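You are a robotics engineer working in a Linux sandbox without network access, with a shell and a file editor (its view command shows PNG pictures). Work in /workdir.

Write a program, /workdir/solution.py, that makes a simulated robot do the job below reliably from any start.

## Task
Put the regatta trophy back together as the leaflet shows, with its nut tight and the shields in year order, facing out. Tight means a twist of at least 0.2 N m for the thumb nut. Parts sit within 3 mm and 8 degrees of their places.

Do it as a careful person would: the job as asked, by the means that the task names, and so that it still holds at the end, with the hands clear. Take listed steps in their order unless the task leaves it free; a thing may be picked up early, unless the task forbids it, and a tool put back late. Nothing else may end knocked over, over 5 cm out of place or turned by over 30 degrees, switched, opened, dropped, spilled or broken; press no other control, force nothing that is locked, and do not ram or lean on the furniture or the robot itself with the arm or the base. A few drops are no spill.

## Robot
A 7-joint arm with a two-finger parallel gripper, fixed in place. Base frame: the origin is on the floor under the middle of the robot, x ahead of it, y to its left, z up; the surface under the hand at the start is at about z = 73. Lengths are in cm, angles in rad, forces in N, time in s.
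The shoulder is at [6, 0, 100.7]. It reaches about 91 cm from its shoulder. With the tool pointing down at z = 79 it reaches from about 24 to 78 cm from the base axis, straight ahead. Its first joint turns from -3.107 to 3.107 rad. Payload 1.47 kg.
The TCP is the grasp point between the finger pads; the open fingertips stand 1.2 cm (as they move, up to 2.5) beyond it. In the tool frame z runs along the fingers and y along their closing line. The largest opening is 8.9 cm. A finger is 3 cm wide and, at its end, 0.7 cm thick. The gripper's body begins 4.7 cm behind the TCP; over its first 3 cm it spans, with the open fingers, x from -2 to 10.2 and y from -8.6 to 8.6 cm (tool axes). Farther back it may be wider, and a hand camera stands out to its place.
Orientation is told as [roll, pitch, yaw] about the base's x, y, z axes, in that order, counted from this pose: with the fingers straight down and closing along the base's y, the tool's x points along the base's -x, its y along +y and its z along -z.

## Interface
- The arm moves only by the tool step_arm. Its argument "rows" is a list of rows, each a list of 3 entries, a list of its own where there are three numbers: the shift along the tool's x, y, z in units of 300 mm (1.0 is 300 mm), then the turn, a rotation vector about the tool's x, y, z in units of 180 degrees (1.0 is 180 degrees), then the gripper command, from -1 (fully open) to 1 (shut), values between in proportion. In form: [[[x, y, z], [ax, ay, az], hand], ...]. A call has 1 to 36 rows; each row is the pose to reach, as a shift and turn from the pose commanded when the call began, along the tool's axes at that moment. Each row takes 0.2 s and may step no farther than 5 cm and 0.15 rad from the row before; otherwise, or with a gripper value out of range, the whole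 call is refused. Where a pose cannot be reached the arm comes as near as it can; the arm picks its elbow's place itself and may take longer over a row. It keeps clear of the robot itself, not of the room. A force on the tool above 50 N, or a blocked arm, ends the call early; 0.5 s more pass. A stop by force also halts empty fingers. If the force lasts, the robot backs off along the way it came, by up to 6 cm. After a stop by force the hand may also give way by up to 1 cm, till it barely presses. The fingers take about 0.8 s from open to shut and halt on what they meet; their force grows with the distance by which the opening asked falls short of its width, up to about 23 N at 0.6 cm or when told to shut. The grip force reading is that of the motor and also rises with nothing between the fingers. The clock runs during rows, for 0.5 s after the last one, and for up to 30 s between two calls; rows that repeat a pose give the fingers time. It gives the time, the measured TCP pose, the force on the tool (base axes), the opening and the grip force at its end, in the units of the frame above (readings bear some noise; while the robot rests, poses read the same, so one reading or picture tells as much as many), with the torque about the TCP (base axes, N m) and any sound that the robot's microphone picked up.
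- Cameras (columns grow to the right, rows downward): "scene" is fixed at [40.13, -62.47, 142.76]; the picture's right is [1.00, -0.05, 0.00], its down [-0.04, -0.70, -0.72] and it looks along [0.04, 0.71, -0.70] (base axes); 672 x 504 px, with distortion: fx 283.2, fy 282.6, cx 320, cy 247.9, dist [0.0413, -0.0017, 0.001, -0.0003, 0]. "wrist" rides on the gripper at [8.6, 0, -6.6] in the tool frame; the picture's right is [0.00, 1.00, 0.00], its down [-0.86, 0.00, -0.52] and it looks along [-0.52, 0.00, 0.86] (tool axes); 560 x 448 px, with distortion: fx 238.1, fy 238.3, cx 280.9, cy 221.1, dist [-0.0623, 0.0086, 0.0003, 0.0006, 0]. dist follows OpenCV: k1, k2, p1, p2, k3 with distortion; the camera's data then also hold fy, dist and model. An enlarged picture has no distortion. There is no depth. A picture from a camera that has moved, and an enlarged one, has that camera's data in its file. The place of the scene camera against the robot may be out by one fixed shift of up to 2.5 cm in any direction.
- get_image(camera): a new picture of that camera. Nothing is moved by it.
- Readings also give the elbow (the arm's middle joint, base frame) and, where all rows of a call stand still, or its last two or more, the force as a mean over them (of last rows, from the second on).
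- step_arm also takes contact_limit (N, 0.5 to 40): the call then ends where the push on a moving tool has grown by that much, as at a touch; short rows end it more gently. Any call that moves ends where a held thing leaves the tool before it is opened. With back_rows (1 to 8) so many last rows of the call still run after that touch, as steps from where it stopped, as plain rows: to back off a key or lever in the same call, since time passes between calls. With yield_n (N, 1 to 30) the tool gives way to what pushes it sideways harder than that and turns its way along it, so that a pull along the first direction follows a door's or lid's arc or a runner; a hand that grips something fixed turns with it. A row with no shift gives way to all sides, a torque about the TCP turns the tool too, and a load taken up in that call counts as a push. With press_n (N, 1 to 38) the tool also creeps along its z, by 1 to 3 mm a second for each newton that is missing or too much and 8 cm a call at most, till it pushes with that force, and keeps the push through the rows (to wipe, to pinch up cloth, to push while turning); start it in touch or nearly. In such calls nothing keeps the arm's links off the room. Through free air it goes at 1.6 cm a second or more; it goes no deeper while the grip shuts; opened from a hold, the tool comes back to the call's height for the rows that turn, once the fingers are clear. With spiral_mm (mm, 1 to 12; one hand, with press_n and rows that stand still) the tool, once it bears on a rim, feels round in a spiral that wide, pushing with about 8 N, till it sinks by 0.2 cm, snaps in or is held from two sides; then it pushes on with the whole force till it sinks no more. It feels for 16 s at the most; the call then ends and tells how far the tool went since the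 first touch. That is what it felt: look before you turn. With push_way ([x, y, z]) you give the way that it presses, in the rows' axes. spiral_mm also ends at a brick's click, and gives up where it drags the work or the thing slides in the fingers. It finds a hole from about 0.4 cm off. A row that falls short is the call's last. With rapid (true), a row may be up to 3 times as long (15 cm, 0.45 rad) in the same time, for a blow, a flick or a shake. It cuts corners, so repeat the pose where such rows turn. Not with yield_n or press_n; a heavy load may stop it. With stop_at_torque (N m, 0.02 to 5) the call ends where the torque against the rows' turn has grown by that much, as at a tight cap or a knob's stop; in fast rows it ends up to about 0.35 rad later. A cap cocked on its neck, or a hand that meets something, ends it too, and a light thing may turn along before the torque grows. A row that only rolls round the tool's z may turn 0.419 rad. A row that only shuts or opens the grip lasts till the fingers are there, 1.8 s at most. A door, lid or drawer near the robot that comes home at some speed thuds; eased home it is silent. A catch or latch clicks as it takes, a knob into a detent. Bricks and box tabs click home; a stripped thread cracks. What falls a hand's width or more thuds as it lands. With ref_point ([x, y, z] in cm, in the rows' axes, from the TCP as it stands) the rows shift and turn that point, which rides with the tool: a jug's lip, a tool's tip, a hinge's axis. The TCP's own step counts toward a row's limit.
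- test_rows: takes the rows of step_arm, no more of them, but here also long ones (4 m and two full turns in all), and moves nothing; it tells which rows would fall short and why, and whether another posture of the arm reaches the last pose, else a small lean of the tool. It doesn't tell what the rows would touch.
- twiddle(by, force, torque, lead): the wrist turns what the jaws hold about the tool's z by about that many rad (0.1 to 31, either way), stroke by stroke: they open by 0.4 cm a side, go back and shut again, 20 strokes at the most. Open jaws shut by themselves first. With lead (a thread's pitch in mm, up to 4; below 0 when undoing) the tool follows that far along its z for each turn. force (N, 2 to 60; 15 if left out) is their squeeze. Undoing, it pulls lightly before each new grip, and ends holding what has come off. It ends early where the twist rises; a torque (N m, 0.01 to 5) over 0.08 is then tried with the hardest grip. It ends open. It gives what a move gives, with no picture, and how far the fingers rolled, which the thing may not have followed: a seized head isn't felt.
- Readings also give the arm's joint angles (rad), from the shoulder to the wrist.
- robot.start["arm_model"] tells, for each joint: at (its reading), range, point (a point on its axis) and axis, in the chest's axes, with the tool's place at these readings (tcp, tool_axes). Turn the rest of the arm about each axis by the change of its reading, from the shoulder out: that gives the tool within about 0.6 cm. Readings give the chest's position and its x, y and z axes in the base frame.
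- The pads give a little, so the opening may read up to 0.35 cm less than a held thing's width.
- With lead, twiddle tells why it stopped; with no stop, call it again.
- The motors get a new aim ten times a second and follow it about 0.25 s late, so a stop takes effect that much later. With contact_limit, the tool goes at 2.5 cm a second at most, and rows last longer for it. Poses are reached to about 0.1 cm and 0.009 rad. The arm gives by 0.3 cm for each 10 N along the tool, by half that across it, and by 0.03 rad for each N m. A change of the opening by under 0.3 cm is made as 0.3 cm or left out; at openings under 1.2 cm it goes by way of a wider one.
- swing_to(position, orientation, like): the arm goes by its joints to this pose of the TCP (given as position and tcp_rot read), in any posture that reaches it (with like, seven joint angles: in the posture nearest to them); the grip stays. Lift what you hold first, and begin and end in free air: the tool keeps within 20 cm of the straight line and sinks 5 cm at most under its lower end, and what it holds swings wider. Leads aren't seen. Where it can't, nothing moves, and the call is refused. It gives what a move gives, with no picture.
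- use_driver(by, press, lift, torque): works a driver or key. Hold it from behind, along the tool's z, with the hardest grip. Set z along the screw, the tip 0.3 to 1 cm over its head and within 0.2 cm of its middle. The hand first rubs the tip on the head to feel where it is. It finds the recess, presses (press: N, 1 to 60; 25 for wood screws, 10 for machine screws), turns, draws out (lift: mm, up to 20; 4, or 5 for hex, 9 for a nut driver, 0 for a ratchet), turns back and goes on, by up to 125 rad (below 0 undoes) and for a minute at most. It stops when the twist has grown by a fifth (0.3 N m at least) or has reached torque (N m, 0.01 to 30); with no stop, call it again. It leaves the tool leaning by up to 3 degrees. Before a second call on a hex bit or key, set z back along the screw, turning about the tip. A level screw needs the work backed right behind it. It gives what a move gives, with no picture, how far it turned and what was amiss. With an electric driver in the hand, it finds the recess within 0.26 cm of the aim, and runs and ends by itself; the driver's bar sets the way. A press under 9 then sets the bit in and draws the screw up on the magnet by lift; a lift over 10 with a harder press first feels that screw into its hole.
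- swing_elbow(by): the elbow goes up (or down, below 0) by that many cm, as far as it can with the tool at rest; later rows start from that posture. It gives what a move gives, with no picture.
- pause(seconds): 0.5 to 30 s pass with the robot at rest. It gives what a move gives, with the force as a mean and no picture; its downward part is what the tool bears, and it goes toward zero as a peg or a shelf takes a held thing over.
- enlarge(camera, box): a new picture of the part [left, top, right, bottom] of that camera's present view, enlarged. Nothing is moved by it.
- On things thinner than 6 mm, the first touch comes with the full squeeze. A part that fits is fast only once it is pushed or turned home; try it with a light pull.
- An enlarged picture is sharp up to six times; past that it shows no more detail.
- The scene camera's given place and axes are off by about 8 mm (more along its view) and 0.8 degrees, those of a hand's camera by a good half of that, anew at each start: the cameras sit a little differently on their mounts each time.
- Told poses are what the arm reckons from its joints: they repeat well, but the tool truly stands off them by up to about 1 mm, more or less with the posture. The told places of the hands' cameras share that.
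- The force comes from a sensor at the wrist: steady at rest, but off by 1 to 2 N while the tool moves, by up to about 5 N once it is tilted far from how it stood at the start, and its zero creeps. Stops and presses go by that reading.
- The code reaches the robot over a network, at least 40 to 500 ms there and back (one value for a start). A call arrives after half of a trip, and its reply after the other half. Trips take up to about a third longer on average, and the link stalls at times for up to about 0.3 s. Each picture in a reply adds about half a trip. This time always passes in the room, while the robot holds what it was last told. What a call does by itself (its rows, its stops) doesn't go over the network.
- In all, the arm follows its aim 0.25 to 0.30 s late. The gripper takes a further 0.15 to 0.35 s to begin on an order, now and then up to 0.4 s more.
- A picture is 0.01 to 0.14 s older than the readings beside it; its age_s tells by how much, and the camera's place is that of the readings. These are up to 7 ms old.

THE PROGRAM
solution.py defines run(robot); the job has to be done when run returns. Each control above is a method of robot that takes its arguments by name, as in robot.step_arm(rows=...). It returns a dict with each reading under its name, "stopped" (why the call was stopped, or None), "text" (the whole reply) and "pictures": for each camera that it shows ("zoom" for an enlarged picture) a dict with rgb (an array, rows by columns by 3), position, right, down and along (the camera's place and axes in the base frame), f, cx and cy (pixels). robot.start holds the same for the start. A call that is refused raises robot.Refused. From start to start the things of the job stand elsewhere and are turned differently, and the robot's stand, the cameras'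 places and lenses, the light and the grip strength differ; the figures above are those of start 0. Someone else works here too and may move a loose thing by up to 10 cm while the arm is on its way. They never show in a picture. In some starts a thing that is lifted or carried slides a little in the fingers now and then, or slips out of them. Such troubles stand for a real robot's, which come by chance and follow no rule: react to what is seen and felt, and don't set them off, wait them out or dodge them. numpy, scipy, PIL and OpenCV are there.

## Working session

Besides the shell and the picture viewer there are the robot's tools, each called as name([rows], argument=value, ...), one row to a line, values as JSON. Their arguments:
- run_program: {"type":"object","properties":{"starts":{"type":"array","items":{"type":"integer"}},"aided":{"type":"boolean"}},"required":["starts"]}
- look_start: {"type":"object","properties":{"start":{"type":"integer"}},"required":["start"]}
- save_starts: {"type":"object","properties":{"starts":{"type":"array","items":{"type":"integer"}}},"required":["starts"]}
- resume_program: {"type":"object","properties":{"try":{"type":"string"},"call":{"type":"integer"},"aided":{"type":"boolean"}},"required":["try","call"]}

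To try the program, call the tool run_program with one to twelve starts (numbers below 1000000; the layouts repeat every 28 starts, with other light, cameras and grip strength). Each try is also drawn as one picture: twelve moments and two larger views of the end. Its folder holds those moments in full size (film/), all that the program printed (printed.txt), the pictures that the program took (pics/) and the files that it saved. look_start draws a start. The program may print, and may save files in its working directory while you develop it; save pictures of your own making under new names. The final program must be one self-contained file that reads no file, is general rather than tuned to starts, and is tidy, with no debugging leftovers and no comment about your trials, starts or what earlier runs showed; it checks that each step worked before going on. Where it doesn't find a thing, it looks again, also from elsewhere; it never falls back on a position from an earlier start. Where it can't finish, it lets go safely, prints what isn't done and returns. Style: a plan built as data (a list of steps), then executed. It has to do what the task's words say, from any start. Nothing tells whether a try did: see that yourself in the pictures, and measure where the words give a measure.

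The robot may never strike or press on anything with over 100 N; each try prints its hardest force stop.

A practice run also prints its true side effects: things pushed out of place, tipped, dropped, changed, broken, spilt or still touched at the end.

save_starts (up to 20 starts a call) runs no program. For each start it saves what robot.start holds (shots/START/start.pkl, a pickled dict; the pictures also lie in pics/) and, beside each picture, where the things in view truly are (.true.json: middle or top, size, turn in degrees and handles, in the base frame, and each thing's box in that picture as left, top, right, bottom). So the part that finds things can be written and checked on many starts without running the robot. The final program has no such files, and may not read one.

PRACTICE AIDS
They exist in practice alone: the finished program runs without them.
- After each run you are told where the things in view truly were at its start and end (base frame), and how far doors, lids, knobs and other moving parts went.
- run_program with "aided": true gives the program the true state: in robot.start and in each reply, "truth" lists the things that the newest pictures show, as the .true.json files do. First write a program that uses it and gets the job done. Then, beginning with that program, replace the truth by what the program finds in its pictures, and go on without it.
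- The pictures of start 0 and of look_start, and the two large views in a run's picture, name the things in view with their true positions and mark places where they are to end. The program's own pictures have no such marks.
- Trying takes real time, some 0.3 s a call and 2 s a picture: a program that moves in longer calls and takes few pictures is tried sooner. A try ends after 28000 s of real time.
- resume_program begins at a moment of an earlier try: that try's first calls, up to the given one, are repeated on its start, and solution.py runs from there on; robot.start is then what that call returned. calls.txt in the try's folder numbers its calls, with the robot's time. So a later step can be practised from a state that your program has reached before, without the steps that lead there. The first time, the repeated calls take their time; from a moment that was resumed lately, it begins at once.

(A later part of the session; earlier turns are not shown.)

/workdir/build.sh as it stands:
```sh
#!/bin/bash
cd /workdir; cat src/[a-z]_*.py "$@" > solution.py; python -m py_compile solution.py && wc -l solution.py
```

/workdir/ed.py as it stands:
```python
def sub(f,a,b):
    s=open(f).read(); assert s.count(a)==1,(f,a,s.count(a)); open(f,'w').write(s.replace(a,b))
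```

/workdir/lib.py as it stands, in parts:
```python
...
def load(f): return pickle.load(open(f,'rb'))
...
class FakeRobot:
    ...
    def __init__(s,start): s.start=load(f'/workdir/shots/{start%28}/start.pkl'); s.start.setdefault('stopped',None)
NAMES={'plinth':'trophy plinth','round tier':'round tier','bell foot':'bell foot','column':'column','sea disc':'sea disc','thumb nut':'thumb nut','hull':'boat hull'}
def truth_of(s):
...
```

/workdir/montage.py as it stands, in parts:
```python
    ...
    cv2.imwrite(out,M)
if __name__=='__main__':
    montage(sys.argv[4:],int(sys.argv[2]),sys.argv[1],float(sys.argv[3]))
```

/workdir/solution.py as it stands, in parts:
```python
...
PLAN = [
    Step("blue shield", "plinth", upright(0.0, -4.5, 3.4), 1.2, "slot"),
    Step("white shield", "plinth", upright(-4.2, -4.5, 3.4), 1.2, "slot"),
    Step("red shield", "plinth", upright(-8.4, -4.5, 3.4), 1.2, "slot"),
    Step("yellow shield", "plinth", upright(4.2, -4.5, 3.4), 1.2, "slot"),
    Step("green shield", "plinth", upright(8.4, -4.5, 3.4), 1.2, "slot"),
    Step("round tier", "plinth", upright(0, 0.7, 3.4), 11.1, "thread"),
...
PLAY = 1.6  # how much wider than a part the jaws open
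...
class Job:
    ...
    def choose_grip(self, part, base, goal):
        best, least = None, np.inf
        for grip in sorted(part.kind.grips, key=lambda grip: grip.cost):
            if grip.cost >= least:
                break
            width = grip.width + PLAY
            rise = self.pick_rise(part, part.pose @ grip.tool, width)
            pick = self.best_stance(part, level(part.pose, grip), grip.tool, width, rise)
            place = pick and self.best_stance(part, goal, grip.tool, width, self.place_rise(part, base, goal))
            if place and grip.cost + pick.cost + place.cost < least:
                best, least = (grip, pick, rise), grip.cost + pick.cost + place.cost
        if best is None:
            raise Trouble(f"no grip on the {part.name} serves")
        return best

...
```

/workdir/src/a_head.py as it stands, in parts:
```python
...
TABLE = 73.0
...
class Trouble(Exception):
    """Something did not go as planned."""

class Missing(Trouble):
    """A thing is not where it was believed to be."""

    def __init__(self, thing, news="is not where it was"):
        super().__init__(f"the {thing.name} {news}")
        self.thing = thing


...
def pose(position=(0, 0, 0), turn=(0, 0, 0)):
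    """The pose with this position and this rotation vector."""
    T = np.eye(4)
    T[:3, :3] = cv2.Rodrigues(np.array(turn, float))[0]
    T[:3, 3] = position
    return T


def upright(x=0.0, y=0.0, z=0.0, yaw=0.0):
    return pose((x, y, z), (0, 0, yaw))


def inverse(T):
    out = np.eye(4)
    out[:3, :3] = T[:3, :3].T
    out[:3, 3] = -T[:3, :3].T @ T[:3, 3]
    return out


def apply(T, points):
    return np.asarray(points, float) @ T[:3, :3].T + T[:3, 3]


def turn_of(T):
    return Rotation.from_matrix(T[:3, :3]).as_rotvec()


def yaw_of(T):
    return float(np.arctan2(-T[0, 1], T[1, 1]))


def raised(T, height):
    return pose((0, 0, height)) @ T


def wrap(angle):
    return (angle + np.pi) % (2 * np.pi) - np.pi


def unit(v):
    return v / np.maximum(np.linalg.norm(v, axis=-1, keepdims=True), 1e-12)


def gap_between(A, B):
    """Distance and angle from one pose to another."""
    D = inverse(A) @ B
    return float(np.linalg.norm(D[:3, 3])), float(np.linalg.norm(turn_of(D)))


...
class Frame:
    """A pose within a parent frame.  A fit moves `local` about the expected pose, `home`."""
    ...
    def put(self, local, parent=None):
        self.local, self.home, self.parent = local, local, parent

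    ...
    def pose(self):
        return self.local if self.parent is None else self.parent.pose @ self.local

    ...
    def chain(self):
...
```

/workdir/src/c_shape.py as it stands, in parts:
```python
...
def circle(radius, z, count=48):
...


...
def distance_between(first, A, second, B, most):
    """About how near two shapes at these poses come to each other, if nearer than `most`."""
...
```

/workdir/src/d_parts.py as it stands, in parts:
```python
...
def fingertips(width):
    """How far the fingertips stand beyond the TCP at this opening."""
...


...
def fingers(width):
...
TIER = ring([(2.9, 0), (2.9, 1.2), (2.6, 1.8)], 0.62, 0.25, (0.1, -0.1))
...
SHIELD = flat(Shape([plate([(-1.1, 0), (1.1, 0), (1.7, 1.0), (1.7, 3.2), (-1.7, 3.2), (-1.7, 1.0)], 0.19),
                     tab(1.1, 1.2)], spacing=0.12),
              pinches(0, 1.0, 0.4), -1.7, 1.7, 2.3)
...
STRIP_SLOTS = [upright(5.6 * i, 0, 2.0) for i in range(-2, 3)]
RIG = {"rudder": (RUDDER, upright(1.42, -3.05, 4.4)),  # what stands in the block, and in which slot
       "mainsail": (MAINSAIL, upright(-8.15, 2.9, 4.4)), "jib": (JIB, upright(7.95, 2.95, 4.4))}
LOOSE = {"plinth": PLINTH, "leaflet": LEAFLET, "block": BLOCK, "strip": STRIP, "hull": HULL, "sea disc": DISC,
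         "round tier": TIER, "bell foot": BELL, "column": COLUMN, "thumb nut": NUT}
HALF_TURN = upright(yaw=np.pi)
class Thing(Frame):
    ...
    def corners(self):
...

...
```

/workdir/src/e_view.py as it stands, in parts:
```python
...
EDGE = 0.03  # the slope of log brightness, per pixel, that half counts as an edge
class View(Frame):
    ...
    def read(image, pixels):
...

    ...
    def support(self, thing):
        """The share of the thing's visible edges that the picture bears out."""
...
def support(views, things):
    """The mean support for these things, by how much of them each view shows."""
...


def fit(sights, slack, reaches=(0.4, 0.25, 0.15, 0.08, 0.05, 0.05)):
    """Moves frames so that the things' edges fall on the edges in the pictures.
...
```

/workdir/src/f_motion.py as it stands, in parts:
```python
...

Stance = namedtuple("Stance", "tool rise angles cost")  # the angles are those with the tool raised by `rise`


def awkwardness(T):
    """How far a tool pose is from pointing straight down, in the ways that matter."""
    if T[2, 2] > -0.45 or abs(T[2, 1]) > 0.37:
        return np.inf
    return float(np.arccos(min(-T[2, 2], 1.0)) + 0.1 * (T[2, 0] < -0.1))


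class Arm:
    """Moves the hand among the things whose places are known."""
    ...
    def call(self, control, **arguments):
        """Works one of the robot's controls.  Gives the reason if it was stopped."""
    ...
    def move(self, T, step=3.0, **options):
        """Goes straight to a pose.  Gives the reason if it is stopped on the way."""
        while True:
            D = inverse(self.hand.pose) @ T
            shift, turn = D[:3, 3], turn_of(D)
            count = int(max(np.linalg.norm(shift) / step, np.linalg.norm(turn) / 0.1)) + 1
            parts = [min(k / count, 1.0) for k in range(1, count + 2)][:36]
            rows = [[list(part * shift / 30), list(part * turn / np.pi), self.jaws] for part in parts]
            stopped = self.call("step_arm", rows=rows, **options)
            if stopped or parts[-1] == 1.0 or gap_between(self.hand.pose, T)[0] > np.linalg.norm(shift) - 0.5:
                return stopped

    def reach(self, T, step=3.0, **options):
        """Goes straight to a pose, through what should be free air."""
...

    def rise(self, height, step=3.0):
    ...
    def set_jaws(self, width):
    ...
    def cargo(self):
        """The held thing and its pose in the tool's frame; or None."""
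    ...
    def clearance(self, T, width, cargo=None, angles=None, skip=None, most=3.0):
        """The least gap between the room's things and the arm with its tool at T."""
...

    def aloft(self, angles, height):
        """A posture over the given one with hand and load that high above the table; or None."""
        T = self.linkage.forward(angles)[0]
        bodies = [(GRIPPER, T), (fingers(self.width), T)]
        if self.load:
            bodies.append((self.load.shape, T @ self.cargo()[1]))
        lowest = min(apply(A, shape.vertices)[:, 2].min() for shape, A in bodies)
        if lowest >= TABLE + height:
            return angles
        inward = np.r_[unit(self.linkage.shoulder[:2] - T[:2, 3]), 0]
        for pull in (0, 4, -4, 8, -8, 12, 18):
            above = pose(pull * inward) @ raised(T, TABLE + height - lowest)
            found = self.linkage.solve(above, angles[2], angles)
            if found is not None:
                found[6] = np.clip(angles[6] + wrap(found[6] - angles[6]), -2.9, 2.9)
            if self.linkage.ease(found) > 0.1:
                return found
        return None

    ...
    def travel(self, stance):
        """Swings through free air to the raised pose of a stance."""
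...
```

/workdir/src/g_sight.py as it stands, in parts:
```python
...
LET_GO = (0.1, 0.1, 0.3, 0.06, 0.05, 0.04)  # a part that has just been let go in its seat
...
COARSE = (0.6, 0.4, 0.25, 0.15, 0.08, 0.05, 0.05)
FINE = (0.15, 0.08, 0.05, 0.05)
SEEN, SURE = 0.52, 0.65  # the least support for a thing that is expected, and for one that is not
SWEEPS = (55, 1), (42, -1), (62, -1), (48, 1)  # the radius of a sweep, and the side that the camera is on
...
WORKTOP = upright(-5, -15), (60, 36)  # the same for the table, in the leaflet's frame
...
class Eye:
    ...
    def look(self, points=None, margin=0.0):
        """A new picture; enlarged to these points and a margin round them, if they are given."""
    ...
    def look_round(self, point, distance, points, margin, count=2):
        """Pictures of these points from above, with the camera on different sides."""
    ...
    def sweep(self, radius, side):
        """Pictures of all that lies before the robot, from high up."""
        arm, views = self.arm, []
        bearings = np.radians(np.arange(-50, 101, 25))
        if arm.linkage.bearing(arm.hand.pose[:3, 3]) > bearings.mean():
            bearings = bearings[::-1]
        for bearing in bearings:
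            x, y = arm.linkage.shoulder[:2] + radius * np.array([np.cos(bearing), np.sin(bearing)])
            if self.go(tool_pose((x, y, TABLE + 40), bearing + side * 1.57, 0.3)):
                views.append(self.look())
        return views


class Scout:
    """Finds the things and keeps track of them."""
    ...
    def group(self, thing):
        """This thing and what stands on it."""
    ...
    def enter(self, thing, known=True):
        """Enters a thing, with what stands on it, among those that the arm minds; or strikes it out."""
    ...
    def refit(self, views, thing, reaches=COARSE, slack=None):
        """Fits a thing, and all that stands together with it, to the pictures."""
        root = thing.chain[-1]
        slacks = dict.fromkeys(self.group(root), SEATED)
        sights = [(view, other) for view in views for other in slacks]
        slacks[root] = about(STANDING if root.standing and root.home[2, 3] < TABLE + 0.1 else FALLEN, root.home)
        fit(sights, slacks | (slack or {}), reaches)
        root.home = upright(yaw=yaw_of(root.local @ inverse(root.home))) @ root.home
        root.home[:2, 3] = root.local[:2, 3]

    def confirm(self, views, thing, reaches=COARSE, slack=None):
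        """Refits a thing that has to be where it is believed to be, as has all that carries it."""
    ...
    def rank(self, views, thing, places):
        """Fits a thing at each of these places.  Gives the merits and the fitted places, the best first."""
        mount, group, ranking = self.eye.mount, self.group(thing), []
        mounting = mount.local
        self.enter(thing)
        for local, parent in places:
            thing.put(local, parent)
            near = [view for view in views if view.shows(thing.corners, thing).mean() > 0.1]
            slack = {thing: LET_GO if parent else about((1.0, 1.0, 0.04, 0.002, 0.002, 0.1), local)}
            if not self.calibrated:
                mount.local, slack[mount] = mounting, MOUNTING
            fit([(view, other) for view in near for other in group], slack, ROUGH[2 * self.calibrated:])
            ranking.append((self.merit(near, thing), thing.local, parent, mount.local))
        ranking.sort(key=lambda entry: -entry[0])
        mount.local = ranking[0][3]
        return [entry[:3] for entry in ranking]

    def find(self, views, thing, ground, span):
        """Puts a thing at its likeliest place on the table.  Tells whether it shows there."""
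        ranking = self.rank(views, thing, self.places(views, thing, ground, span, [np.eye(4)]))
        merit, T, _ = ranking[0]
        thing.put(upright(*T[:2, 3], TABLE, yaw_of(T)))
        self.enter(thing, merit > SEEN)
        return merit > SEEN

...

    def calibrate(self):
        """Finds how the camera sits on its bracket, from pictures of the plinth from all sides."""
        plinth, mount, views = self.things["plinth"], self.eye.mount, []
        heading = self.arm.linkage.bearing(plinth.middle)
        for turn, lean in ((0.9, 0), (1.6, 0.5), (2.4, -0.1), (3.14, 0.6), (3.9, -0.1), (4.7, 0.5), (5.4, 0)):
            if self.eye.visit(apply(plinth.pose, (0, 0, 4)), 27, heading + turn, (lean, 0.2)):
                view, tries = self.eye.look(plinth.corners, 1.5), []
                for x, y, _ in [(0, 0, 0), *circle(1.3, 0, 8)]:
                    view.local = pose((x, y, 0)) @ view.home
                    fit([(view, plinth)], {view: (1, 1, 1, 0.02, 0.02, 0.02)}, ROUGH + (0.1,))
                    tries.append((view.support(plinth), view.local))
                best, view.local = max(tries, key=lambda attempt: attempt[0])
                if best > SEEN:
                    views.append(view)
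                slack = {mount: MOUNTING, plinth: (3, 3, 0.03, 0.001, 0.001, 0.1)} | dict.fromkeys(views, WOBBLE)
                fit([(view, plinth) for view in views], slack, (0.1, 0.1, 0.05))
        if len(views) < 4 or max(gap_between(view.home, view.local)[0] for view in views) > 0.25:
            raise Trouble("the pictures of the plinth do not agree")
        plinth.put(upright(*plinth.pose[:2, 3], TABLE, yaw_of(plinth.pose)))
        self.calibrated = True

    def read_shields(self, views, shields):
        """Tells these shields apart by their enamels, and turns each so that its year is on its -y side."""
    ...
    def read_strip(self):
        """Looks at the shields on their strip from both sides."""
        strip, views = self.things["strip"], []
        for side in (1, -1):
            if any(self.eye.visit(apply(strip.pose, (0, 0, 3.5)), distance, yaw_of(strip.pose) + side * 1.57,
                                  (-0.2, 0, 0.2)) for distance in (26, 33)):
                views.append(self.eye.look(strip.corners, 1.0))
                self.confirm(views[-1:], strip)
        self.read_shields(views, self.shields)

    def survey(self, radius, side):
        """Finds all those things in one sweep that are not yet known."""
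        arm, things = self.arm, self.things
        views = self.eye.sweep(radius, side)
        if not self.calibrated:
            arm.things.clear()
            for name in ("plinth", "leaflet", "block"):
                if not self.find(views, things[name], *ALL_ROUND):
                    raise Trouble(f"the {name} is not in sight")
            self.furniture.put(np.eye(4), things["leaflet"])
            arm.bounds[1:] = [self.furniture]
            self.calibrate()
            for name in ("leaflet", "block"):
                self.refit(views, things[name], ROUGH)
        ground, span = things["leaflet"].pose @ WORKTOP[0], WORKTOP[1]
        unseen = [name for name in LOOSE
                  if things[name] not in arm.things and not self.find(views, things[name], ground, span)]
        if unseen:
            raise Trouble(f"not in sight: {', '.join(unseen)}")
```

```bash
cd /workdir; python - <<'E'
from ed import sub
f='src/g_sight.py'
s=open(f).read()
a=s.index('    def find(self'); b=s.index('    def calibrate(self')
s=s[:a]+'''    def single_out(self, thing, ranking, least=SURE):
        """Looks closely at the likeliest places for a thing.  Tells whether it is at one of them."""
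        for merit, *place in ranking[:3]:
            if merit < least - 0.2:
                break
            thing.put(*place)
            views = self.eye.look_round(thing.middle, 23 + thing.shape.radius, thing.corners, 4.0)
            rivals = [other for _, *other in ranking
                      if gap_between(Frame(*other).pose, thing.pose)[0] < thing.shape.radius + 2]
            thing.put(*self.rank(views, thing, rivals)[0][1:])
            self.refit(views, thing, slack={thing: LET_GO} if thing.parent else None)
            if self.merit(views, thing) > least:
                if thing.kind is SHIELD and not thing.standing:
                    self.read_shields(views, [thing])
                return True
        return False

    def find(self, views, thing, ground, span):
        """Puts a thing at its likeliest place on the table.  Tells whether it is there."""
        ranking = self.rank(views, thing, self.places(views, thing, ground, span, [np.eye(4)]))
        best, T, _ = ranking[0]
        rival = max((merit for merit, other, _ in ranking if max(gap_between(T, other)) > 1), default=0.0)
        thing.put(T)
        if self.calibrated:
            found = best > max(0.7, rival + 0.2) or self.single_out(thing, ranking, SURE - 0.05)
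        else:
            found = best > SEEN
        self.enter(thing, found)
        return found

    def searches(self, point):
        """Sets of pictures with the ground that they cover: round a point first, then of everything."""
        area = upright(*point[:2], TABLE)
        yield self.eye.look_round(area[:3, 3], 40, apply(area, circle(19, 0)), 1.0), area, (22, 22)
        for radius, side in SWEEPS[:3]:
            yield self.eye.sweep(radius, side), self.things["leaflet"].pose @ WORKTOP[0], WORKTOP[1]

    def seek(self, thing, hints=()):
        """Looks for a thing that is not where it was; hints are seats that it may have dropped into."""
        was, point = (thing.local, thing.parent), thing.middle
        tall = not thing.kind.grips
        self.enter(thing, tall)
        for count, (views, ground, span) in enumerate(self.searches(point)):
            places = self.places(views, thing, ground, span, thing.kind.rests)
            for floor in () if tall else map(self.things.get, ("plinth", "strip", "block")):
                *half, top = floor.shape.corners[0].max(0)
                places += self.places(views, thing, raised(floor.pose, top), half, thing.kind.rests, floor)
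            if self.single_out(thing, self.rank(views, thing, places + list(hints)), SURE - 0.03 * count):
                return
            thing.put(*was)
            self.enter(thing, tall)
        raise Trouble(f"the {thing.name} is nowhere to be seen")

'''+s[b:]
open(f,'w').write(s)
sub(f,'''        root.home = upright(yaw=yaw_of(root.local @ inverse(root.home))) @ root.home
        root.home[:2, 3] = root.local[:2, 3]
''','''        root.home = slid(root.home, root.local)
''')
sub(f,'''            ranking.append((self.merit(near, thing), thing.local, parent, mount.local))
''','''            fitted = thing.local if parent else slid(local, thing.local)
            ranking.append((self.merit(near, thing), fitted, parent, mount.local))
''')
sub(f,'''        plinth.put(upright(*plinth.pose[:2, 3], TABLE, yaw_of(plinth.pose)))
''','''        plinth.put(slid(plinth.home, plinth.local))
''')
sub('src/a_head.py','''def wrap(angle):''','''def slid(T, goal):
    """A pose, slid and turned on level ground to where another is."""
    out = upright(yaw=yaw_of(goal @ inverse(T))) @ T
    out[:2, 3] = goal[:2, 3]
    return out


def wrap(angle):''')
sub('src/f_motion.py','''    def aloft(self''','''    def cheapest(self, options, width, cargo, least):
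        """Of options (cost, tool pose, label), the cheapest with a stance: its cost, stance and label."""
        best = np.inf, None, None
        for cost, T, label in sorted(options, key=lambda option: option[0] + awkwardness(option[1])):
            if cost + awkwardness(T) >= best[0] - 0.03:
                break
            stance = self.stance(T, width, cargo, least)
            if stance and cost + stance.cost < best[0]:
                best = cost + stance.cost, stance, label
        return best

    def retreat(self):
        """Goes straight up till the hand and its load are clear of all that is known."""
        if self.jaws == 1 and not self.load:
            self.set_jaws(self.load_width + PLAY)
        for height in np.arange(0, 22, 2.0):
            if self.clearance(raised(self.hand.pose, height), self.width, self.cargo()) > 1.5:
                break
        self.rise(height + 1.0, 1.0)

    def aloft(self''')
sub('src/f_motion.py','''Stance = namedtuple(''','''PLAY = 1.4  # how much wider than a part the jaws open
Stance = namedtuple(''')
E
cat > src/h_job.py <<'E'
# ---------------------------------------------------------------- the job

Step = namedtuple("Step", "action part base seat stroke")  # the stroke is the way from first touch to the seat

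PLAN = [
    Step("slot", "blue shield", "plinth", upright(0.0, -4.5, 3.4), 1.2),  # 2017
    Step("slot", "white shield", "plinth", upright(-4.2, -4.5, 3.4), 1.2),  # 2016
    Step("slot", "red shield", "plinth", upright(-8.4, -4.5, 3.4), 1.2),  # 2015
    Step("slot", "yellow shield", "plinth", upright(4.2, -4.5, 3.4), 1.2),  # 2018
    Step("slot", "green shield", "plinth", upright(8.4, -4.5, 3.4), 1.2),  # 2019
    Step("thread", "round tier", "plinth", upright(0, 0.7, 3.4), 11.1),
    Step("thread", "bell foot", "plinth", upright(0, 0.7, 5.2), 9.3),
    Step("thread", "column", "plinth", upright(0, 0.7, 6.8), 7.7),
    Step("thread", "sea disc", "plinth", upright(0, 0.7, 9.4), 5.1),
    Step("thread", "hull", "plinth", upright(0, 0.7, 10.6), 3.9),
    Step("screw", "thumb nut", "plinth", upright(0, 0.7, 13.2), 1.3),
    Step("slot", "rudder", "hull", upright(7.6, 0, 2.6), 4.0),
    Step("slot", "mainsail", "hull", upright(-2.9, 0, 2.6), 2.2),
    Step("slot", "jib", "hull", upright(-6.0, 0, 2.6), 2.2),
]

# Where a part can be put: a seat on a base, or with no base a pose on the table.  The part is let
# go `short` above it, with the hand leaning by no more than `lean`.
Spot = namedtuple("Spot", "base seat stroke short lean", defaults=(0.0, 0.0, np.inf))

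HELD = (0.08, 0.04, 0.08, 0.01, 0.015, 0.015)  # slack of a part in the fingers
SLID = (0.2, 0.04, 0.2, 0.01, 0.06, 0.015)  # and of one that has slid in them
GAPS = (0.2, -0.05)  # the gap that the hand keeps from other things, and the one that it may make do with
TWIST, PITCH = 0.3, 1.0  # the nut's torque in N m, and its thread's lead in mm
ATTEMPTS = 10


def level(T):
    """A tool pose, rolled about the TCP till the fingers close along a level line, if they nearly do."""
    line = T[:3, 1]
    out = pose(turn=np.cross(line, unit(line * (1, 1, 0))) * (abs(line[2]) < 0.37)) @ T
    out[:3, 3] = T[:3, 3]
    return out


def spins(part):
    """The turns about its own z that leave a part the same."""
    return [upright(yaw=k * np.pi / 8) for k in range(16 if part.kind.round else 1)]


class Job:
    """Carries out the steps of the plan."""

    def __init__(self, robot):
        self.arm = Arm(robot)
        self.scout = Scout(self.arm)
        self.eye, self.things = self.scout.eye, self.scout.things
        self.hold = Frame()  # how far the held part is from where its grip would have it
        self.lost, self.hints = [], {}
        self.misses, self.tight = 0, False

    # ------------------------------------------------------------ choosing

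    def free_ground(self, part):
        """The two places on the table that are best for putting a part down."""
        grid = apply(self.things["leaflet"].pose,
                     [(x, y, 0) for x in range(-36, 31, 3) for y in range(-40, -15, 3)])
        taken = np.vstack([apply(thing.pose, thing.shape.points[::5])
                           for thing in self.arm.things if thing is not part])
        room = np.linalg.norm(grid[:, None, :2] - taken[:, :2], axis=2).min(1) - part.shape.radius
        merit = np.minimum(room, 8) - 0.2 * np.abs([self.arm.linkage.radius(point) - 50 for point in grid])
        first = grid[merit.argmax()]
        return first, grid[np.argmax(merit - 50 * (np.linalg.norm(grid - first, axis=1) < 10))]

    def spots(self, step):
        """Lists of spots for a part: first its seat, then others from which it can be taken anew."""
        part, base = self.things[step.part], self.things[step.base]

        def in_slot(holder, seat):
            return [Spot(holder, seat, step.stroke, short) for short in np.arange(0, step.stroke - 0.55, 0.3)]

        def on_table(rests):
            return [Spot(None, upright(*point[:2], TABLE, yaw) @ pose(-apply(rest, part.shape.middle) * (1, 1, 0))
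                         @ rest) for point in self.free_ground(part) for rest in rests
                    for yaw in np.arange(1 if part.kind.round and abs(rest[2, 2]) > 0.9 else 12) * np.pi / 6]

        def free(spot):
            T = Frame(spot.seat, spot.base).pose
            return max(gap_between(T, part.pose)) > 1 and all(
                distance_between(other.shape, other.pose, part.shape, T, 1.0) > 0.15
                for other in self.arm.things if other not in (part, spot.base))

        if step.action == "slot":
            holder, slots = (self.things["strip"], STRIP_SLOTS) if part.kind is SHIELD \
                else (self.things["block"], [RIG[part.name][1]])
            yield in_slot(base, step.seat)
            yield [spot for slot in slots for seat in (slot, slot @ HALF_TURN)
                   for spot in filter(free, in_slot(holder, seat))]
            yield list(filter(free, on_table(part.kind.rests)))
        else:
            yield [Spot(base, step.seat, step.stroke, lean=0.06 if step.action == "screw" else np.inf)]
            yield list(filter(free, on_table(part.kind.rests[:1])))
            yield list(filter(free, on_table(part.kind.rests[1:2])))

    def best_spot(self, part, spots, tool, width, least):
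        """The cheapest way to put a part down with the tool at this pose in its frame."""
        options = [(spot.short, raised(Frame(spot.seat @ spin, spot.base).pose, spot.short) @ tool,
                    spot._replace(seat=spot.seat @ spin)) for spot in spots for spin in spins(part)]
        options = [option for option in options if awkwardness(option[1]) < option[2].lean]
        return self.arm.cheapest(options, width + PLAY, (part, inverse(tool)), least)

    def best_pick(self, part, grip, least):
        """The cheapest way to take a part with this grip."""
        options = [(grip.cost, level(part.pose @ spin @ grip.tool), spin @ grip.tool) for spin in spins(part)]
        return self.arm.cheapest(options, min(grip.width + PLAY, 8.9), (part, inverse(grip.tool)), least)

    def choose_grip(self, step):
        """The grip that best serves both to take a part and to put it down, and the stance for taking it."""
        part = self.things[step.part]
        for least in GAPS:
            picks = [(*self.best_pick(part, grip, least), grip) for grip in part.kind.grips]
            for spots in self.spots(step):
                lowest, choice = np.inf, None
                for cost, stance, tool, grip in sorted(picks, key=lambda pick: pick[0]):
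                    if cost < lowest:
                        cost += self.best_spot(part, spots, grip.tool, grip.width, least)[0]
                    if cost < lowest:
                        lowest, choice = cost, (grip._replace(tool=tool), stance)
                if choice:
                    return choice
        raise Trouble(f"no grip on the {part.name} serves")

    def choose_spot(self, step, skip):
        """The best spot for the held part, but for the first `skip` lists of them, and the stance there."""
        part, hold = self.arm.cargo()
        for spots in list(self.spots(step))[skip:]:
            for least in GAPS:
                _, stance, spot = self.best_spot(part, spots, inverse(hold), self.arm.width, least)
                if stance:
                    return spot, stance
        raise Trouble(f"the {part.name} can be put nowhere")

    # ------------------------------------------------------------ taking

    def surround(self, part, grip, stance):
        """Brings the open fingers round a part, with a look at it before and after."""
        arm, scout, eye = self.arm, self.scout, self.eye
        arm.set_jaws(grip.width + PLAY)
        arm.travel(stance)
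        scout.confirm([eye.look(), eye.look(part.corners, 2.5)], part)
        tool = level(part.pose @ grip.tool)
        arm.reach(raised(tool, stance.rise))
        thin = not (part.standing or part.kind.round)  # taken with the fingertips just off the ground
        stopped = arm.move(raised(tool, -0.5 * thin), 0.2 if thin else 0.5, contact_limit=4 if thin else 6)
        if gap_between(arm.hand.pose, tool)[0] > 0.6:
            scout.confirm([eye.look()], part)
            arm.refused.append(stance.angles)
            raise Trouble(f"the fingers did not get round the {part.name}: {stopped}")
        if stopped:
            arm.rise(0.1 + fingertips(grip.width) - fingertips(arm.width))
        scout.confirm([eye.look(part.corners, 2.5)], part, COARSE[1:])
        if gap_between(arm.hand.pose, level(part.pose @ grip.tool))[0] > 0.6:
            raise Trouble(f"the {part.name} has shifted")

    def fetch(self, step):
        """Takes a part and lifts it clear."""
        arm, part = self.arm, self.things[step.part]
        grip, stance = self.choose_grip(step)
        self.hints[part] = [(part.home, part.parent)] if part.parent else []
        self.surround(part, grip, stance)
        arm.load_width = grip.width
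        arm.set_jaws(0.0)
        if not max(grip.width / 2, grip.width - 0.7) < arm.reading["width"] < grip.width + 0.4:
            raise Missing(part, "is not between the fingers")
        D = inverse(arm.hand.pose) @ part.pose @ grip.tool
        self.hold.put(pose((D[0, 3], 0, D[2, 3]), (0, turn_of(D)[1], 0)), arm.hand)
        part.put(inverse(grip.tool), self.hold)
        arm.load, arm.load_width, self.misses = part, arm.reading["width"], 0
        arm.reach(raised(arm.hand.pose, stance.rise), 1.0)
        self.refit_load(self.eye.look(part.corners, 1.0))

    def refit_load(self, view):
        """Finds how the part sits in the fingers; it may have slid down or turned in them."""
        part, hold, hand = self.arm.load, self.hold, self.arm.hand
        home = hold.home
        fit([(view, part)], {hold: HELD}, (0.2,) + FINE)
        best = view.support(part) + 0.03, home, hold.local
        if best[0] < 0.78:
            for slide in (0.0, 0.3, 0.6, 0.9):
                for turn in (0, -0.1, 0.1, -0.2, 0.2):
                    hold.put(pose(-slide * hand.pose[2, :3] * (1, 0, 1), (0, turn, 0)) @ home, hand)
                    fit([(view, part)], {hold: SLID}, (0.3, 0.2) + FINE)
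                    if view.support(part) > max(best[0], SEEN):
                        best = view.support(part), hold.local, hold.local
        _, hold.home, hold.local = best

    # ------------------------------------------------------------ putting

    def tool_over(self, spot, height, shift=(0, 0)):
        """The tool's pose with the held part this high over a spot."""
        goal = Frame(spot.seat @ upright(*shift), spot.base).pose
        return raised(goal, height) @ inverse(self.arm.cargo()[1])

    def offset(self, spot):
        """Where the held part is, from a spot on a base."""
        return (inverse(spot.base.pose @ spot.seat) @ self.arm.load.pose)[:3, 3]

    def line_up(self, spot, stance):
        """Brings the held part just over the mouth of a seat, by sight of both."""
        arm, scout, part, base = self.arm, self.scout, self.arm.load, spot.base
        view = self.eye.look(np.vstack([base.corners, part.corners]), 1.0)
        scout.confirm([view], base)
        self.refit_load(view)
        arm.reach(self.tool_over(spot, spot.short + stance.rise))
        arm.reach(self.tool_over(spot, spot.stroke + 0.8), 0.5, contact_limit=6)
        view = self.eye.look(part.corners, 3.5)
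        scout.confirm([view], base, (0.25,) + FINE)
        self.refit_load(view)
        if arm.clearance(self.tool_over(spot, spot.short), arm.width + PLAY, skip=part, most=1.0) < GAPS[1] - 0.15:
            raise Trouble(f"the {part.name} has slid too far for this stance")
        arm.reach(self.tool_over(spot, spot.stroke + 0.3), 0.25, contact_limit=6)

    def insert(self, spot):
        """Lowers the held part into its seat, feeling round for the way where it sticks."""
        arm, shift = self.arm, (0, 0)
        stopped = arm.move(self.tool_over(spot, spot.stroke - 0.5), 0.12, contact_limit=7)
        for _ in range(3):
            if not stopped:
                arm.move(self.tool_over(spot, spot.short, shift), 0.25, contact_limit=7)
            if self.offset(spot)[2] < spot.short + 0.4:
                return
            arm.call("step_arm", rows=[[[0, 0, 0], [0, 0, 0], 1.0]] * 3, press_n=6, spiral_mm=3,
                     push_way=list(-arm.hand.pose[2, :3]))
            stopped, shift = None, self.offset(spot)[:2]
        if self.offset(spot)[2] > spot.short + 0.4:
            raise Trouble(f"the {arm.load.name} does not go in")

    def tighten(self, nut):
        """Turns the nut between the fingers down its thread till it is tight."""
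        arm = self.arm
        arm.load, arm.jaws, arm.load_width = None, 1.0, nut.kind.grips[0].width
        for _ in range(6):
            stopped = arm.call("twiddle", by=20, torque=TWIST, lead=PITCH)
            if stopped:
                break
        self.tight = "rose to the torque" in (stopped or "")

    def leave(self, part, spot, rise):
        """Lets go of a part, goes up, and looks whether it sits as it should."""
        arm, scout = self.arm, self.scout
        arm.load = None
        part.put(spot.seat, spot.base)
        arm.set_jaws(arm.load_width + PLAY)
        arm.reach(raised(arm.hand.pose, rise), 1.0)
        slack = {part: LET_GO} if spot.base else None
        scout.confirm([self.eye.look(part.corners, 2.5)], part, slack=slack)
        if spot.base and not self.sits(part, spot.seat):
            part.put(spot.seat, spot.base)
            scout.confirm(self.eye.look_round(part.middle, 24, part.corners, 3.0), part, slack=slack)
            if not self.sits(part, spot.seat):
                part.put(part.local, spot.base)

    def deliver(self, step, skip):
        """Puts the held part in its seat or, if it cannot go there as it is held, down for a new grip."""
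        arm, part = self.arm, self.arm.load
        spot, stance = self.choose_spot(step, skip)
        self.hints[part] += [(raised(spot.seat, height), spot.base) for height in {0.0, spot.stroke / 2}]
        arm.travel(stance)
        self.misses += 1
        if spot.base is None:
            self.refit_load(self.eye.look(part.corners, 1.0))
            arm.move(self.tool_over(spot, -0.3), 0.25, contact_limit=3)
        else:
            self.line_up(spot, stance)
            if step.action == "screw":
                arm.move(self.tool_over(spot, 0.0), 0.1, contact_limit=3)
                part.put(raised(spot.seat, self.offset(spot)[2]), spot.base)
                self.tighten(part)
            else:
                self.insert(spot)
        self.leave(part, spot, stance.rise)

    def retighten(self, step):
        """Takes hold of the nut where it sits on its stud, and turns it on."""
        part = self.things[step.part]
        grip = part.kind.grips[0]
        part.put(raised(step.seat, part.local[2, 3] - step.seat[2, 3]), part.parent)
        _, stance, tool = self.best_pick(part, grip, GAPS[1])
        if not stance:
            raise Trouble("the nut is out of reach")
        self.surround(part, grip._replace(tool=tool), stance)
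        self.tighten(part)
        self.leave(part, Spot(part.parent, step.seat), stance.rise)

    # ------------------------------------------------------------ checking

    @staticmethod
    def sits(part, seat):
        shift, turn = gap_between(seat, part.local)
        return shift < 0.28 and (np.arccos(min(part.local[2, 2], 1.0)) if part.kind.round else turn) < 0.13

    def done(self, step):
        part = self.things[step.part]
        return (part.parent is self.things[step.base] and part not in self.lost and self.sits(part, step.seat)
                and (self.tight or step.action != "screw"))

    def persist(self, task, attempts=ATTEMPTS):
        """Tries a task till it tells that it is done; after a mishap, backs off and finds what is missing."""
        shaken = False
        for attempt in range(attempts):
            try:
                if shaken:
                    self.arm.retreat()
                shaken = False
                while self.lost:
                    self.scout.seek(self.lost[-1], self.hints.get(self.lost[-1], ()))
                    self.lost.pop()
                if task(attempt):
                    return
            except Trouble as trouble:
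                print(f"{trouble}; trying again")
                shaken = True
                if isinstance(trouble, Missing) and trouble.thing not in self.lost:
                    self.lost.append(trouble.thing)
        raise Trouble("too many attempts have failed")

    def advance(self, step):
        """Does what a step needs next.  Tells whether it is done."""
        part = self.things[step.part]
        if self.done(step):
            return True
        if step.action == "screw" and part.parent is self.things[step.base]:
            self.retighten(step)
        else:
            if not self.arm.load:
                self.fetch(step)
            self.deliver(step, int(self.misses >= 2))
        return self.done(step)

    def prepare(self):
        """Finds all things, and which shield is which."""
        self.arm.rise(max(TABLE + 37 - self.arm.hand.pose[2, 3], 0))
        self.persist(lambda attempt: self.scout.survey(*SWEEPS[attempt % len(SWEEPS)]), 6)
        self.persist(lambda _: self.scout.read_strip(), 4)

    def review(self):
        """Looks the whole trophy over, from above and from the front."""
        plinth, eye = self.things["plinth"], self.eye
        whole = np.vstack([thing.corners for thing in self.scout.group(plinth)])
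        views = eye.look_round(apply(plinth.pose, (0, 0, 12)), 38, whole, 1.0)
        self.scout.confirm(views, plinth)
        for step in PLAN:
            self.scout.confirm(views, self.things[step.part], ())
        return True

    def let_go(self):
        """Puts down what the hand holds, and takes the hand clear."""
        arm = self.arm
        steps = [step for step in PLAN if arm.load and step.part == arm.load.name]
        for task in ([arm.retreat] + [lambda: self.deliver(step, 1) for step in steps]
                     + [self.lower_load, arm.retreat, lambda: arm.rise(8)]):
            try:
                task()
            except Trouble as trouble:
                print(trouble)

    def lower_load(self):
        """Lowers a held part till it touches something, and opens the fingers."""
        arm, part = self.arm, self.arm.load
        if part:
            arm.move(raised(arm.hand.pose, TABLE - part.corners[:, 2].min()), 0.5, contact_limit=4)
            part.put(part.pose)
            arm.load = None


def run(robot):
    job = Job(robot)
    try:
        job.prepare()
        for step in PLAN:
            job.persist(lambda _: job.advance(step))
        job.persist(lambda _: job.review(), 3)
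    except Trouble as trouble:
        print(f"Stopping: {trouble}.")
        job.let_go()
    undone = [step.part for step in PLAN if not job.done(step)]
    print(f"Not done: {', '.join(undone)}." if undone else "The trophy is together.")
E
python - <<'E'
from ed import sub
f='src/g_sight.py'
sub(f,'''        """Looks at the shields on their strip from both sides."""''','''        """Reads the shields on their strip from both sides."""''')
sub(f,'''        self.read_shields(views, self.shields)
''','''        self.read_shields(views, self.shields)
        return True
''')
sub(f,'''        """Finds all those things in one sweep that are not yet known."""''','''        """Looks for the things that are not yet known, in one sweep.  Tells whether all are known now."""''')
sub(f,'''        unseen = [name for name in LOOSE
                  if things[name] not in arm.things and not self.find(views, things[name], ground, span)]
        if unseen:
            raise Trouble(f"not in sight: {', '.join(unseen)}")
''','''        return all([things[name] in arm.things or self.find(views, things[name], ground, span) for name in LOOSE])
''')
E
./build.sh
```

```text
1556 solution.py
```

```bash
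cd /workdir; python - <<'E'
from ed import sub
f='src/h_job.py'
sub('src/a_head.py','''class Missing(Trouble):''','''class Defeat(Exception):
    """The job cannot be finished."""


class Missing(Trouble):''')
sub('src/g_sight.py','raise Trouble(f"the {thing.name} is nowhere to be seen")','raise Defeat(f"the {thing.name} is nowhere to be seen")')
sub(f,'raise Trouble("too many attempts have failed")','raise Defeat("too many attempts have failed")')
sub(f,'''    except Trouble as trouble:
        print(f"Stopping: {trouble}.")''','''    except Defeat as defeat:
        print(f"Stopping: {defeat}.")''')
sub(f,'''        shaken = False
        for attempt in range(attempts):''','''        shaken = False
        self.arm.refused.clear()
        for attempt in range(attempts):''')
sub(f,'''        self.arm.rise(max(TABLE + 37 - self.arm.hand.pose[2, 3], 0))
''','')
sub('src/g_sight.py','''        arm, views = self.arm, []
        bearings''','''        arm, views = self.arm, []
        arm.rise(max(TABLE + 37 - arm.hand.pose[2, 3], 0))
        bearings''')
sub('src/f_motion.py','''PLAY = 1.4  # how much wider than a part the jaws open
''','')
sub('src/f_motion.py','''def awkwardness(T):''','''def opening(width):
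    """How wide the jaws open for a part of this width."""
    return min(width + 1.4, 8.9)


def awkwardness(T):''')
s=open(f).read()
s=s.replace('min(grip.width + PLAY, 8.9)','opening(grip.width)').replace('grip.width + PLAY','opening(grip.width)').replace('arm.load_width + PLAY','opening(arm.load_width)').replace('arm.width + PLAY','opening(arm.width)').replace('width + PLAY','opening(width)')
open(f,'w').write(s)
sub('src/f_motion.py','self.load_width + PLAY','opening(self.load_width)')
sub(f,'options = [(spot.short, raised(','options = [(3 * spot.short, raised(')
sub(f,'raised(tool, -0.5 * thin)','raised(tool, -0.7 * thin)')
sub(f,'''        if gap_between(arm.hand.pose, tool)[0] > 0.6:
''','''        if arm.hand.pose[2, 3] > tool[2, 3] + 0.5:
''')
sub(f,'''        if gap_between(arm.hand.pose, level(part.pose @ grip.tool))[0] > 0.6:
''','''        if np.linalg.norm((arm.hand.pose - part.pose @ grip.tool)[:2, 3]) > 0.5:
''')
sub(f,'''        arm, scout, part, base = self.arm, self.scout, self.arm.load, spot.base
''','''        arm, scout, part, base = self.arm, self.scout, self.arm.load, spot.base.chain[-1]
''')
sub(f,'''        """Looks the whole trophy over, from above and from the front."""
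        plinth, eye = self.things["plinth"], self.eye
        whole = np.vstack([thing.corners for thing in self.scout.group(plinth)])
        views = eye.look_round(apply(plinth.pose, (0, 0, 12)), 38, whole, 1.0)
        self.scout.confirm(views, plinth)
        for step in PLAN:
            self.scout.confirm(views, self.things[step.part], ())
        return True
''','''        """Looks the whole trophy over, and puts back what has come out of its slot."""
        plinth, steps = self.things["plinth"], [step for step in PLAN if step.action == "slot"]
        if not all(self.advance(step) for step in steps):
            return False
        whole = np.vstack([thing.corners for thing in self.scout.group(plinth)])
        views = self.eye.look_round(apply(plinth.pose, (0, 0, 12)), 38, whole, 1.0)
        self.scout.confirm(views, plinth)
        for part in (self.things[step.part] for step in steps):
            if support(views, [part]) < SEEN:
                self.scout.confirm(self.eye.look_round(part.middle, 28, part.corners, 3.0), part)
        return True
''')
E
cat > t7.py <<'E'
from lib import *
def setup(s):
    tr,raw=truth_of(s); job=Job(FakeRobot(s)); th=job.things
    if 'leaflet' not in tr:
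        y=yaw_of(tr['plinth']); y=min((0,-np.pi/4,-np.pi/2),key=lambda a:abs(a-y)); tr['leaflet']=upright(*tr['plinth'][:3,3],y)@upright(0,21)
    miss=[n for n in LOOSE if n not in tr]
    for n in LOOSE: th[n].put(tr.get(n,upright(-50,-50,TABLE))); job.scout.enter(th[n])
    job.scout.furniture.put(np.eye(4),th['leaflet']); job.arm.bounds[1:]=[job.scout.furniture]
    return job,miss
if __name__=='__main__':
  for s in range(int(sys.argv[1]),28,2):
    job,miss=setup(s); out=[]; t0=time.time(); rng=np.random.default_rng(s)
    for sh,slot in zip(job.scout.shields,rng.permutation(5)): sh.put(STRIP_SLOTS[slot]@(HALF_TURN if rng.random()<0.5 else np.eye(4)),job.things['strip'])
    for step in PLAN:
        part=job.things[step.part]; base=job.things[step.base]
        if step.part not in miss:
          try:
            grip,st=job.choose_grip(step); word=''
            for k,spots in enumerate(job.spots(step)):
                for least in GAPS:
                    c,pl,spot=job.best_spot(part,spots,grip.tool,grip.width,least)
                    if pl: break
                if pl: break
            gp=job.arm.clearance(st.tool,opening(grip.width),skip=part,most=1.0)
            out.append(f"{step.part[:3]} {st.cost:.1f}/{c:.1f}"+(f" TIER{k}" if k else '')+(' TIGHT' if least<0 or gp<0.2 else '')+(f' short{spot.short:.1f}' if spot.short else '')+(' EDGE' if grip.cost==1 else ''))
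          except Trouble as e: out.append(f'{step.part[:3]} NONE')
        part.put(step.seat,base)
    print(s,miss or '',' '.join(out),round(time.time()-t0),flush=True)
E
./build.sh; (OMP_NUM_THREADS=1 timeout 560 python t7.py 0 > tmp/a.txt 2>&1 &  OMP_NUM_THREADS=1 timeout 560 python t7.py 1 > tmp/b.txt 2>&1; wait); cat tmp/a.txt tmp/b.txt
```

```text
1568 solution.py
0  blu 0.7/0.8 whi 0.0/0.0 red 0.0/0.0 yel 0.0/0.0 gre 0.0/0.0 rou 0.8/1.3 bel 0.6/0.9 col 0.3/0.3 sea 0.0/0.0 hul 0.0/0.0 thu 0.0/0.0 rud 0.3/0.3 mai 0.0/0.0 jib 0.0/0.2 22
2  blu 0.7/0.7 whi 0.0/0.0 red 0.0/0.0 yel 0.0/0.0 gre 0.0/0.0 rou 0.8/0.8 bel 0.6/0.9 col 0.3/0.3 sea 0.0/0.0 hul 0.0/0.0 thu 0.0/0.0 rud 0.3/0.3 mai 0.0/0.0 jib 0.0/0.2 20
4  blu 0.0/0.0 TIER1 whi 0.0/0.0 red 0.0/0.0 yel 0.0/0.0 gre 0.0/0.0 rou 0.8/0.8 bel NONE col NONE sea 0.0/0.0 hul 0.0/0.0 thu NONE rud 0.3/0.3 mai 0.0/0.0 jib 0.0/0.2 18
6  blu 0.7/0.7 whi 0.0/0.0 red 0.0/0.0 yel 0.0/0.0 gre 0.0/0.0 rou 0.8/1.0 bel 0.6/0.9 col 0.3/0.3 sea 0.0/0.0 hul 0.0/0.0 thu 0.0/0.0 rud 0.3/0.3 mai 0.0/0.0 jib 0.0/0.2 20
8  blu 0.7/0.7 whi 0.0/0.0 red 0.0/0.0 yel 0.0/0.0 gre 0.0/0.0 rou 0.8/0.8 bel 0.6/0.9 col 0.3/0.3 sea 0.0/0.0 hul 0.1/0.0 thu 0.0/0.0 rud NONE mai 0.3/0.3 jib 0.6/0.6 20
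10  blu 0.6/0.7 whi 0.0/0.0 red 0.0/0.0 yel 0.0/0.0 gre 0.0/0.0 rou 0.8/0.8 bel 0.6/0.9 col 0.3/0.3 sea 0.0/0.0 hul 0.1/0.0 thu 0.0/0.0 rud NONE mai 0.3/0.3 jib NONE 21
12  blu 0.7/0.7 whi 0.0/0.0 red 0.0/0.0 yel 0.0/0.0 gre 0.0/0.0 rou 0.8/0.8 bel 0.6/0.9 col 0.3/0.3 sea 0.0/0.0 hul 0.0/0.0 thu 0.4/0.5 TIER1 rud 0.3/0.4 mai 0.0/0.0 jib 0.0/0.2 23
14  blu 0.7/0.8 whi 0.0/0.0 red 0.0/0.0 yel 0.0/0.0 gre 0.0/0.0 rou 0.8/0.8 bel 0.6/1.0 col 0.3/0.3 sea 0.0/0.0 hul 0.0/0.0 thu 0.3/0.3 TIER1 rud 0.3/0.3 mai 0.0/0.0 jib 0.0/0.2 26
16  blu 0.7/0.8 whi 0.0/0.0 red 0.0/0.0 yel 0.0/0.0 gre 0.0/0.0 rou 0.8/1.3 bel 0.6/0.9 col 0.3/0.3 sea 0.0/0.0 hul 0.0/0.0 thu 0.0/0.0 rud 0.3/0.3 mai 0.0/0.0 jib 0.3/0.7 26
18  blu 0.7/0.7 whi 0.0/0.0 red 0.0/0.0 yel 0.0/0.3 gre 0.3/0.3 rou NONE bel NONE col 0.3/0.3 sea NONE hul 0.3/0.3 thu 0.0/0.0 rud 0.3/0.3 mai 0.0/0.5 jib 0.5/0.5 16
20  blu 0.7/0.7 whi 0.0/0.0 red 0.0/0.0 yel 0.0/0.0 gre 0.0/0.0 rou 0.8/1.2 bel 0.6/0.9 col 0.3/0.3 sea 0.0/0.0 hul 0.0/0.0 thu 0.0/0.0 rud 0.3/0.3 mai 0.0/0.0 jib 0.0/0.2 19
22  blu 0.7/0.7 whi 0.0/0.0 red 0.0/0.0 yel 0.0/0.0 gre 0.0/0.0 rou 0.8/1.0 bel 0.7/1.0 col 0.3/0.3 sea 0.0/0.0 hul 0.5/0.5 thu 0.0/0.0 rud 0.3/0.3 mai 0.0/0.0 jib 0.3/1.7 short0.3 25
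24  blu 0.7/0.7 whi 0.0/0.0 red 0.0/0.0 yel 0.0/0.0 gre 0.0/0.0 rou 0.8/0.8 bel 0.6/0.9 col 0.3/0.3 sea 0.0/0.0 hul 0.0/0.0 thu 0.3/0.3 TIER1 rud 0.3/0.3 mai 0.0/0.0 jib 0.0/0.2 19
26  blu 0.7/0.7 whi 0.0/0.0 red 0.0/0.0 yel 0.0/0.0 gre 0.0/0.0 rou 0.8/0.8 bel 0.7/0.9 col 0.5/0.4 sea 0.0/0.0 hul 0.0/0.0 thu 0.3/0.3 TIER1 rud 0.3/0.3 mai 0.0/0.0 jib 0.0/0.2 22
1  blu 0.7/0.7 whi 0.0/0.0 red 0.0/0.0 yel 0.0/0.0 gre 0.0/0.0 rou 0.8/0.8 bel 0.7/0.9 col 0.3/0.3 sea 0.0/0.0 hul 0.0/0.0 thu 0.1/0.0 rud 0.3/0.3 mai 0.3/0.3 jib NONE 26
3  blu 0.7/0.8 whi 0.0/0.0 red 0.0/0.0 yel 0.0/0.0 gre 0.0/0.0 rou 0.8/1.0 bel 0.6/0.9 col 0.3/0.3 sea 0.0/0.0 hul 0.0/0.0 thu 0.1/0.0 rud 0.3/0.3 mai 0.0/0.0 jib 0.0/0.2 20
5  blu 0.7/0.8 whi 0.0/0.0 red 0.0/0.0 yel 0.0/0.0 gre 0.0/0.0 rou 0.8/1.3 bel 0.6/0.9 col 0.3/0.3 sea 0.0/0.0 hul 0.0/0.0 thu 0.0/0.0 rud 0.3/0.3 mai 0.0/0.0 jib 0.3/0.3 23
7  blu 0.7/0.8 whi 0.0/0.0 red 0.0/0.0 yel 0.0/0.0 gre 0.0/0.0 rou 0.8/0.8 bel 0.6/0.9 col 0.3/0.3 sea 0.0/0.0 hul 0.0/0.0 thu 0.0/0.0 rud 0.3/0.3 mai 0.0/0.0 jib 0.0/0.2 22
9  blu 0.7/0.7 whi 0.0/0.0 red 0.0/0.0 yel 0.0/0.0 gre 0.0/0.0 rou 0.8/0.8 bel 0.7/0.9 col 0.3/0.3 sea 0.3/0.3 hul 0.0/0.0 thu 0.0/0.0 rud 0.3/0.3 mai 0.0/0.0 jib 0.0/0.2 23
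11  blu 0.7/0.8 whi 0.0/0.0 red 0.0/0.0 yel 0.0/0.0 gre 0.0/0.0 rou 0.8/0.8 bel 0.6/1.0 col 0.3/0.3 sea 0.0/0.0 hul 0.0/0.0 thu 0.3/0.0 rud 0.3/0.3 mai 0.0/0.0 jib 0.0/0.2 26
13  blu 0.7/0.8 whi 0.0/0.0 red 0.0/0.0 yel 0.0/0.0 gre 0.0/0.0 rou 0.8/1.1 bel 0.8/0.8 col 0.3/0.3 sea 0.0/0.0 hul 0.0/0.0 thu 0.0/0.0 rud 0.3/0.3 mai 0.0/0.0 jib 0.0/0.2 21
15  blu 0.7/0.8 whi 0.0/0.0 red 0.0/0.0 yel 0.0/0.0 gre 0.0/0.0 rou 0.8/0.8 bel 0.7/1.0 col 0.3/0.3 sea 0.1/0.0 hul 0.0/0.0 thu 0.1/0.0 rud 0.3/0.3 mai 0.0/0.0 jib 0.0/0.2 26
17  blu 0.7/0.7 whi 0.0/0.0 red 0.0/0.0 yel 0.0/0.0 gre 0.0/0.0 rou 0.8/1.2 bel 0.7/0.9 col 0.3/0.3 sea 0.0/0.0 hul 0.0/0.0 thu 0.3/0.3 TIER1 rud 0.3/0.3 mai 0.0/0.0 jib NONE 34
19  blu 0.7/0.7 whi 0.0/0.0 red 0.0/0.0 yel 0.0/0.0 gre 0.0/0.0 rou 0.8/1.3 bel 0.6/0.9 col 0.3/0.3 sea 0.5/0.5 hul 0.0/0.0 thu 0.0/0.0 rud 0.3/0.3 mai 0.0/0.0 jib 0.0/0.2 20
21  blu 0.7/0.7 whi 0.0/0.0 red 0.0/0.0 yel 0.0/0.0 gre 0.0/0.0 rou NONE bel 1.4/0.8 col 0.3/0.3 sea 0.0/0.0 hul 0.0/0.0 thu NONE rud 0.3/0.3 mai 0.0/0.0 jib 0.0/0.2 13
23  blu 0.7/1.2 whi 0.1/0.0 red 0.0/0.0 yel 0.0/0.0 gre 0.0/0.0 rou 0.8/0.8 bel 0.6/0.9 col 0.3/0.3 sea 0.0/0.0 hul 0.1/0.0 thu 0.0/0.0 rud 0.3/0.3 mai 0.0/0.0 jib 0.0/0.2 21
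25  blu 0.7/0.7 whi 0.0/0.0 red 0.0/0.0 yel 0.0/0.0 gre 0.0/0.0 rou 0.8/0.8 bel 0.6/0.9 col 0.3/0.3 sea 0.0/0.0 hul 0.0/0.0 thu 0.3/0.3 TIER1 rud 0.3/0.3 mai 0.0/0.0 jib 0.0/0.2 20
27  blu 0.7/0.8 whi 0.0/0.0 red 0.0/0.0 yel 0.0/0.0 gre 0.0/0.0 rou 0.8/1.3 bel 0.6/0.9 col 0.3/0.3 sea 0.0/0.0 hul 0.0/0.0 thu 0.0/0.0 rud 0.3/0.3 mai 0.0/0.0 jib 0.3/0.3 21
```

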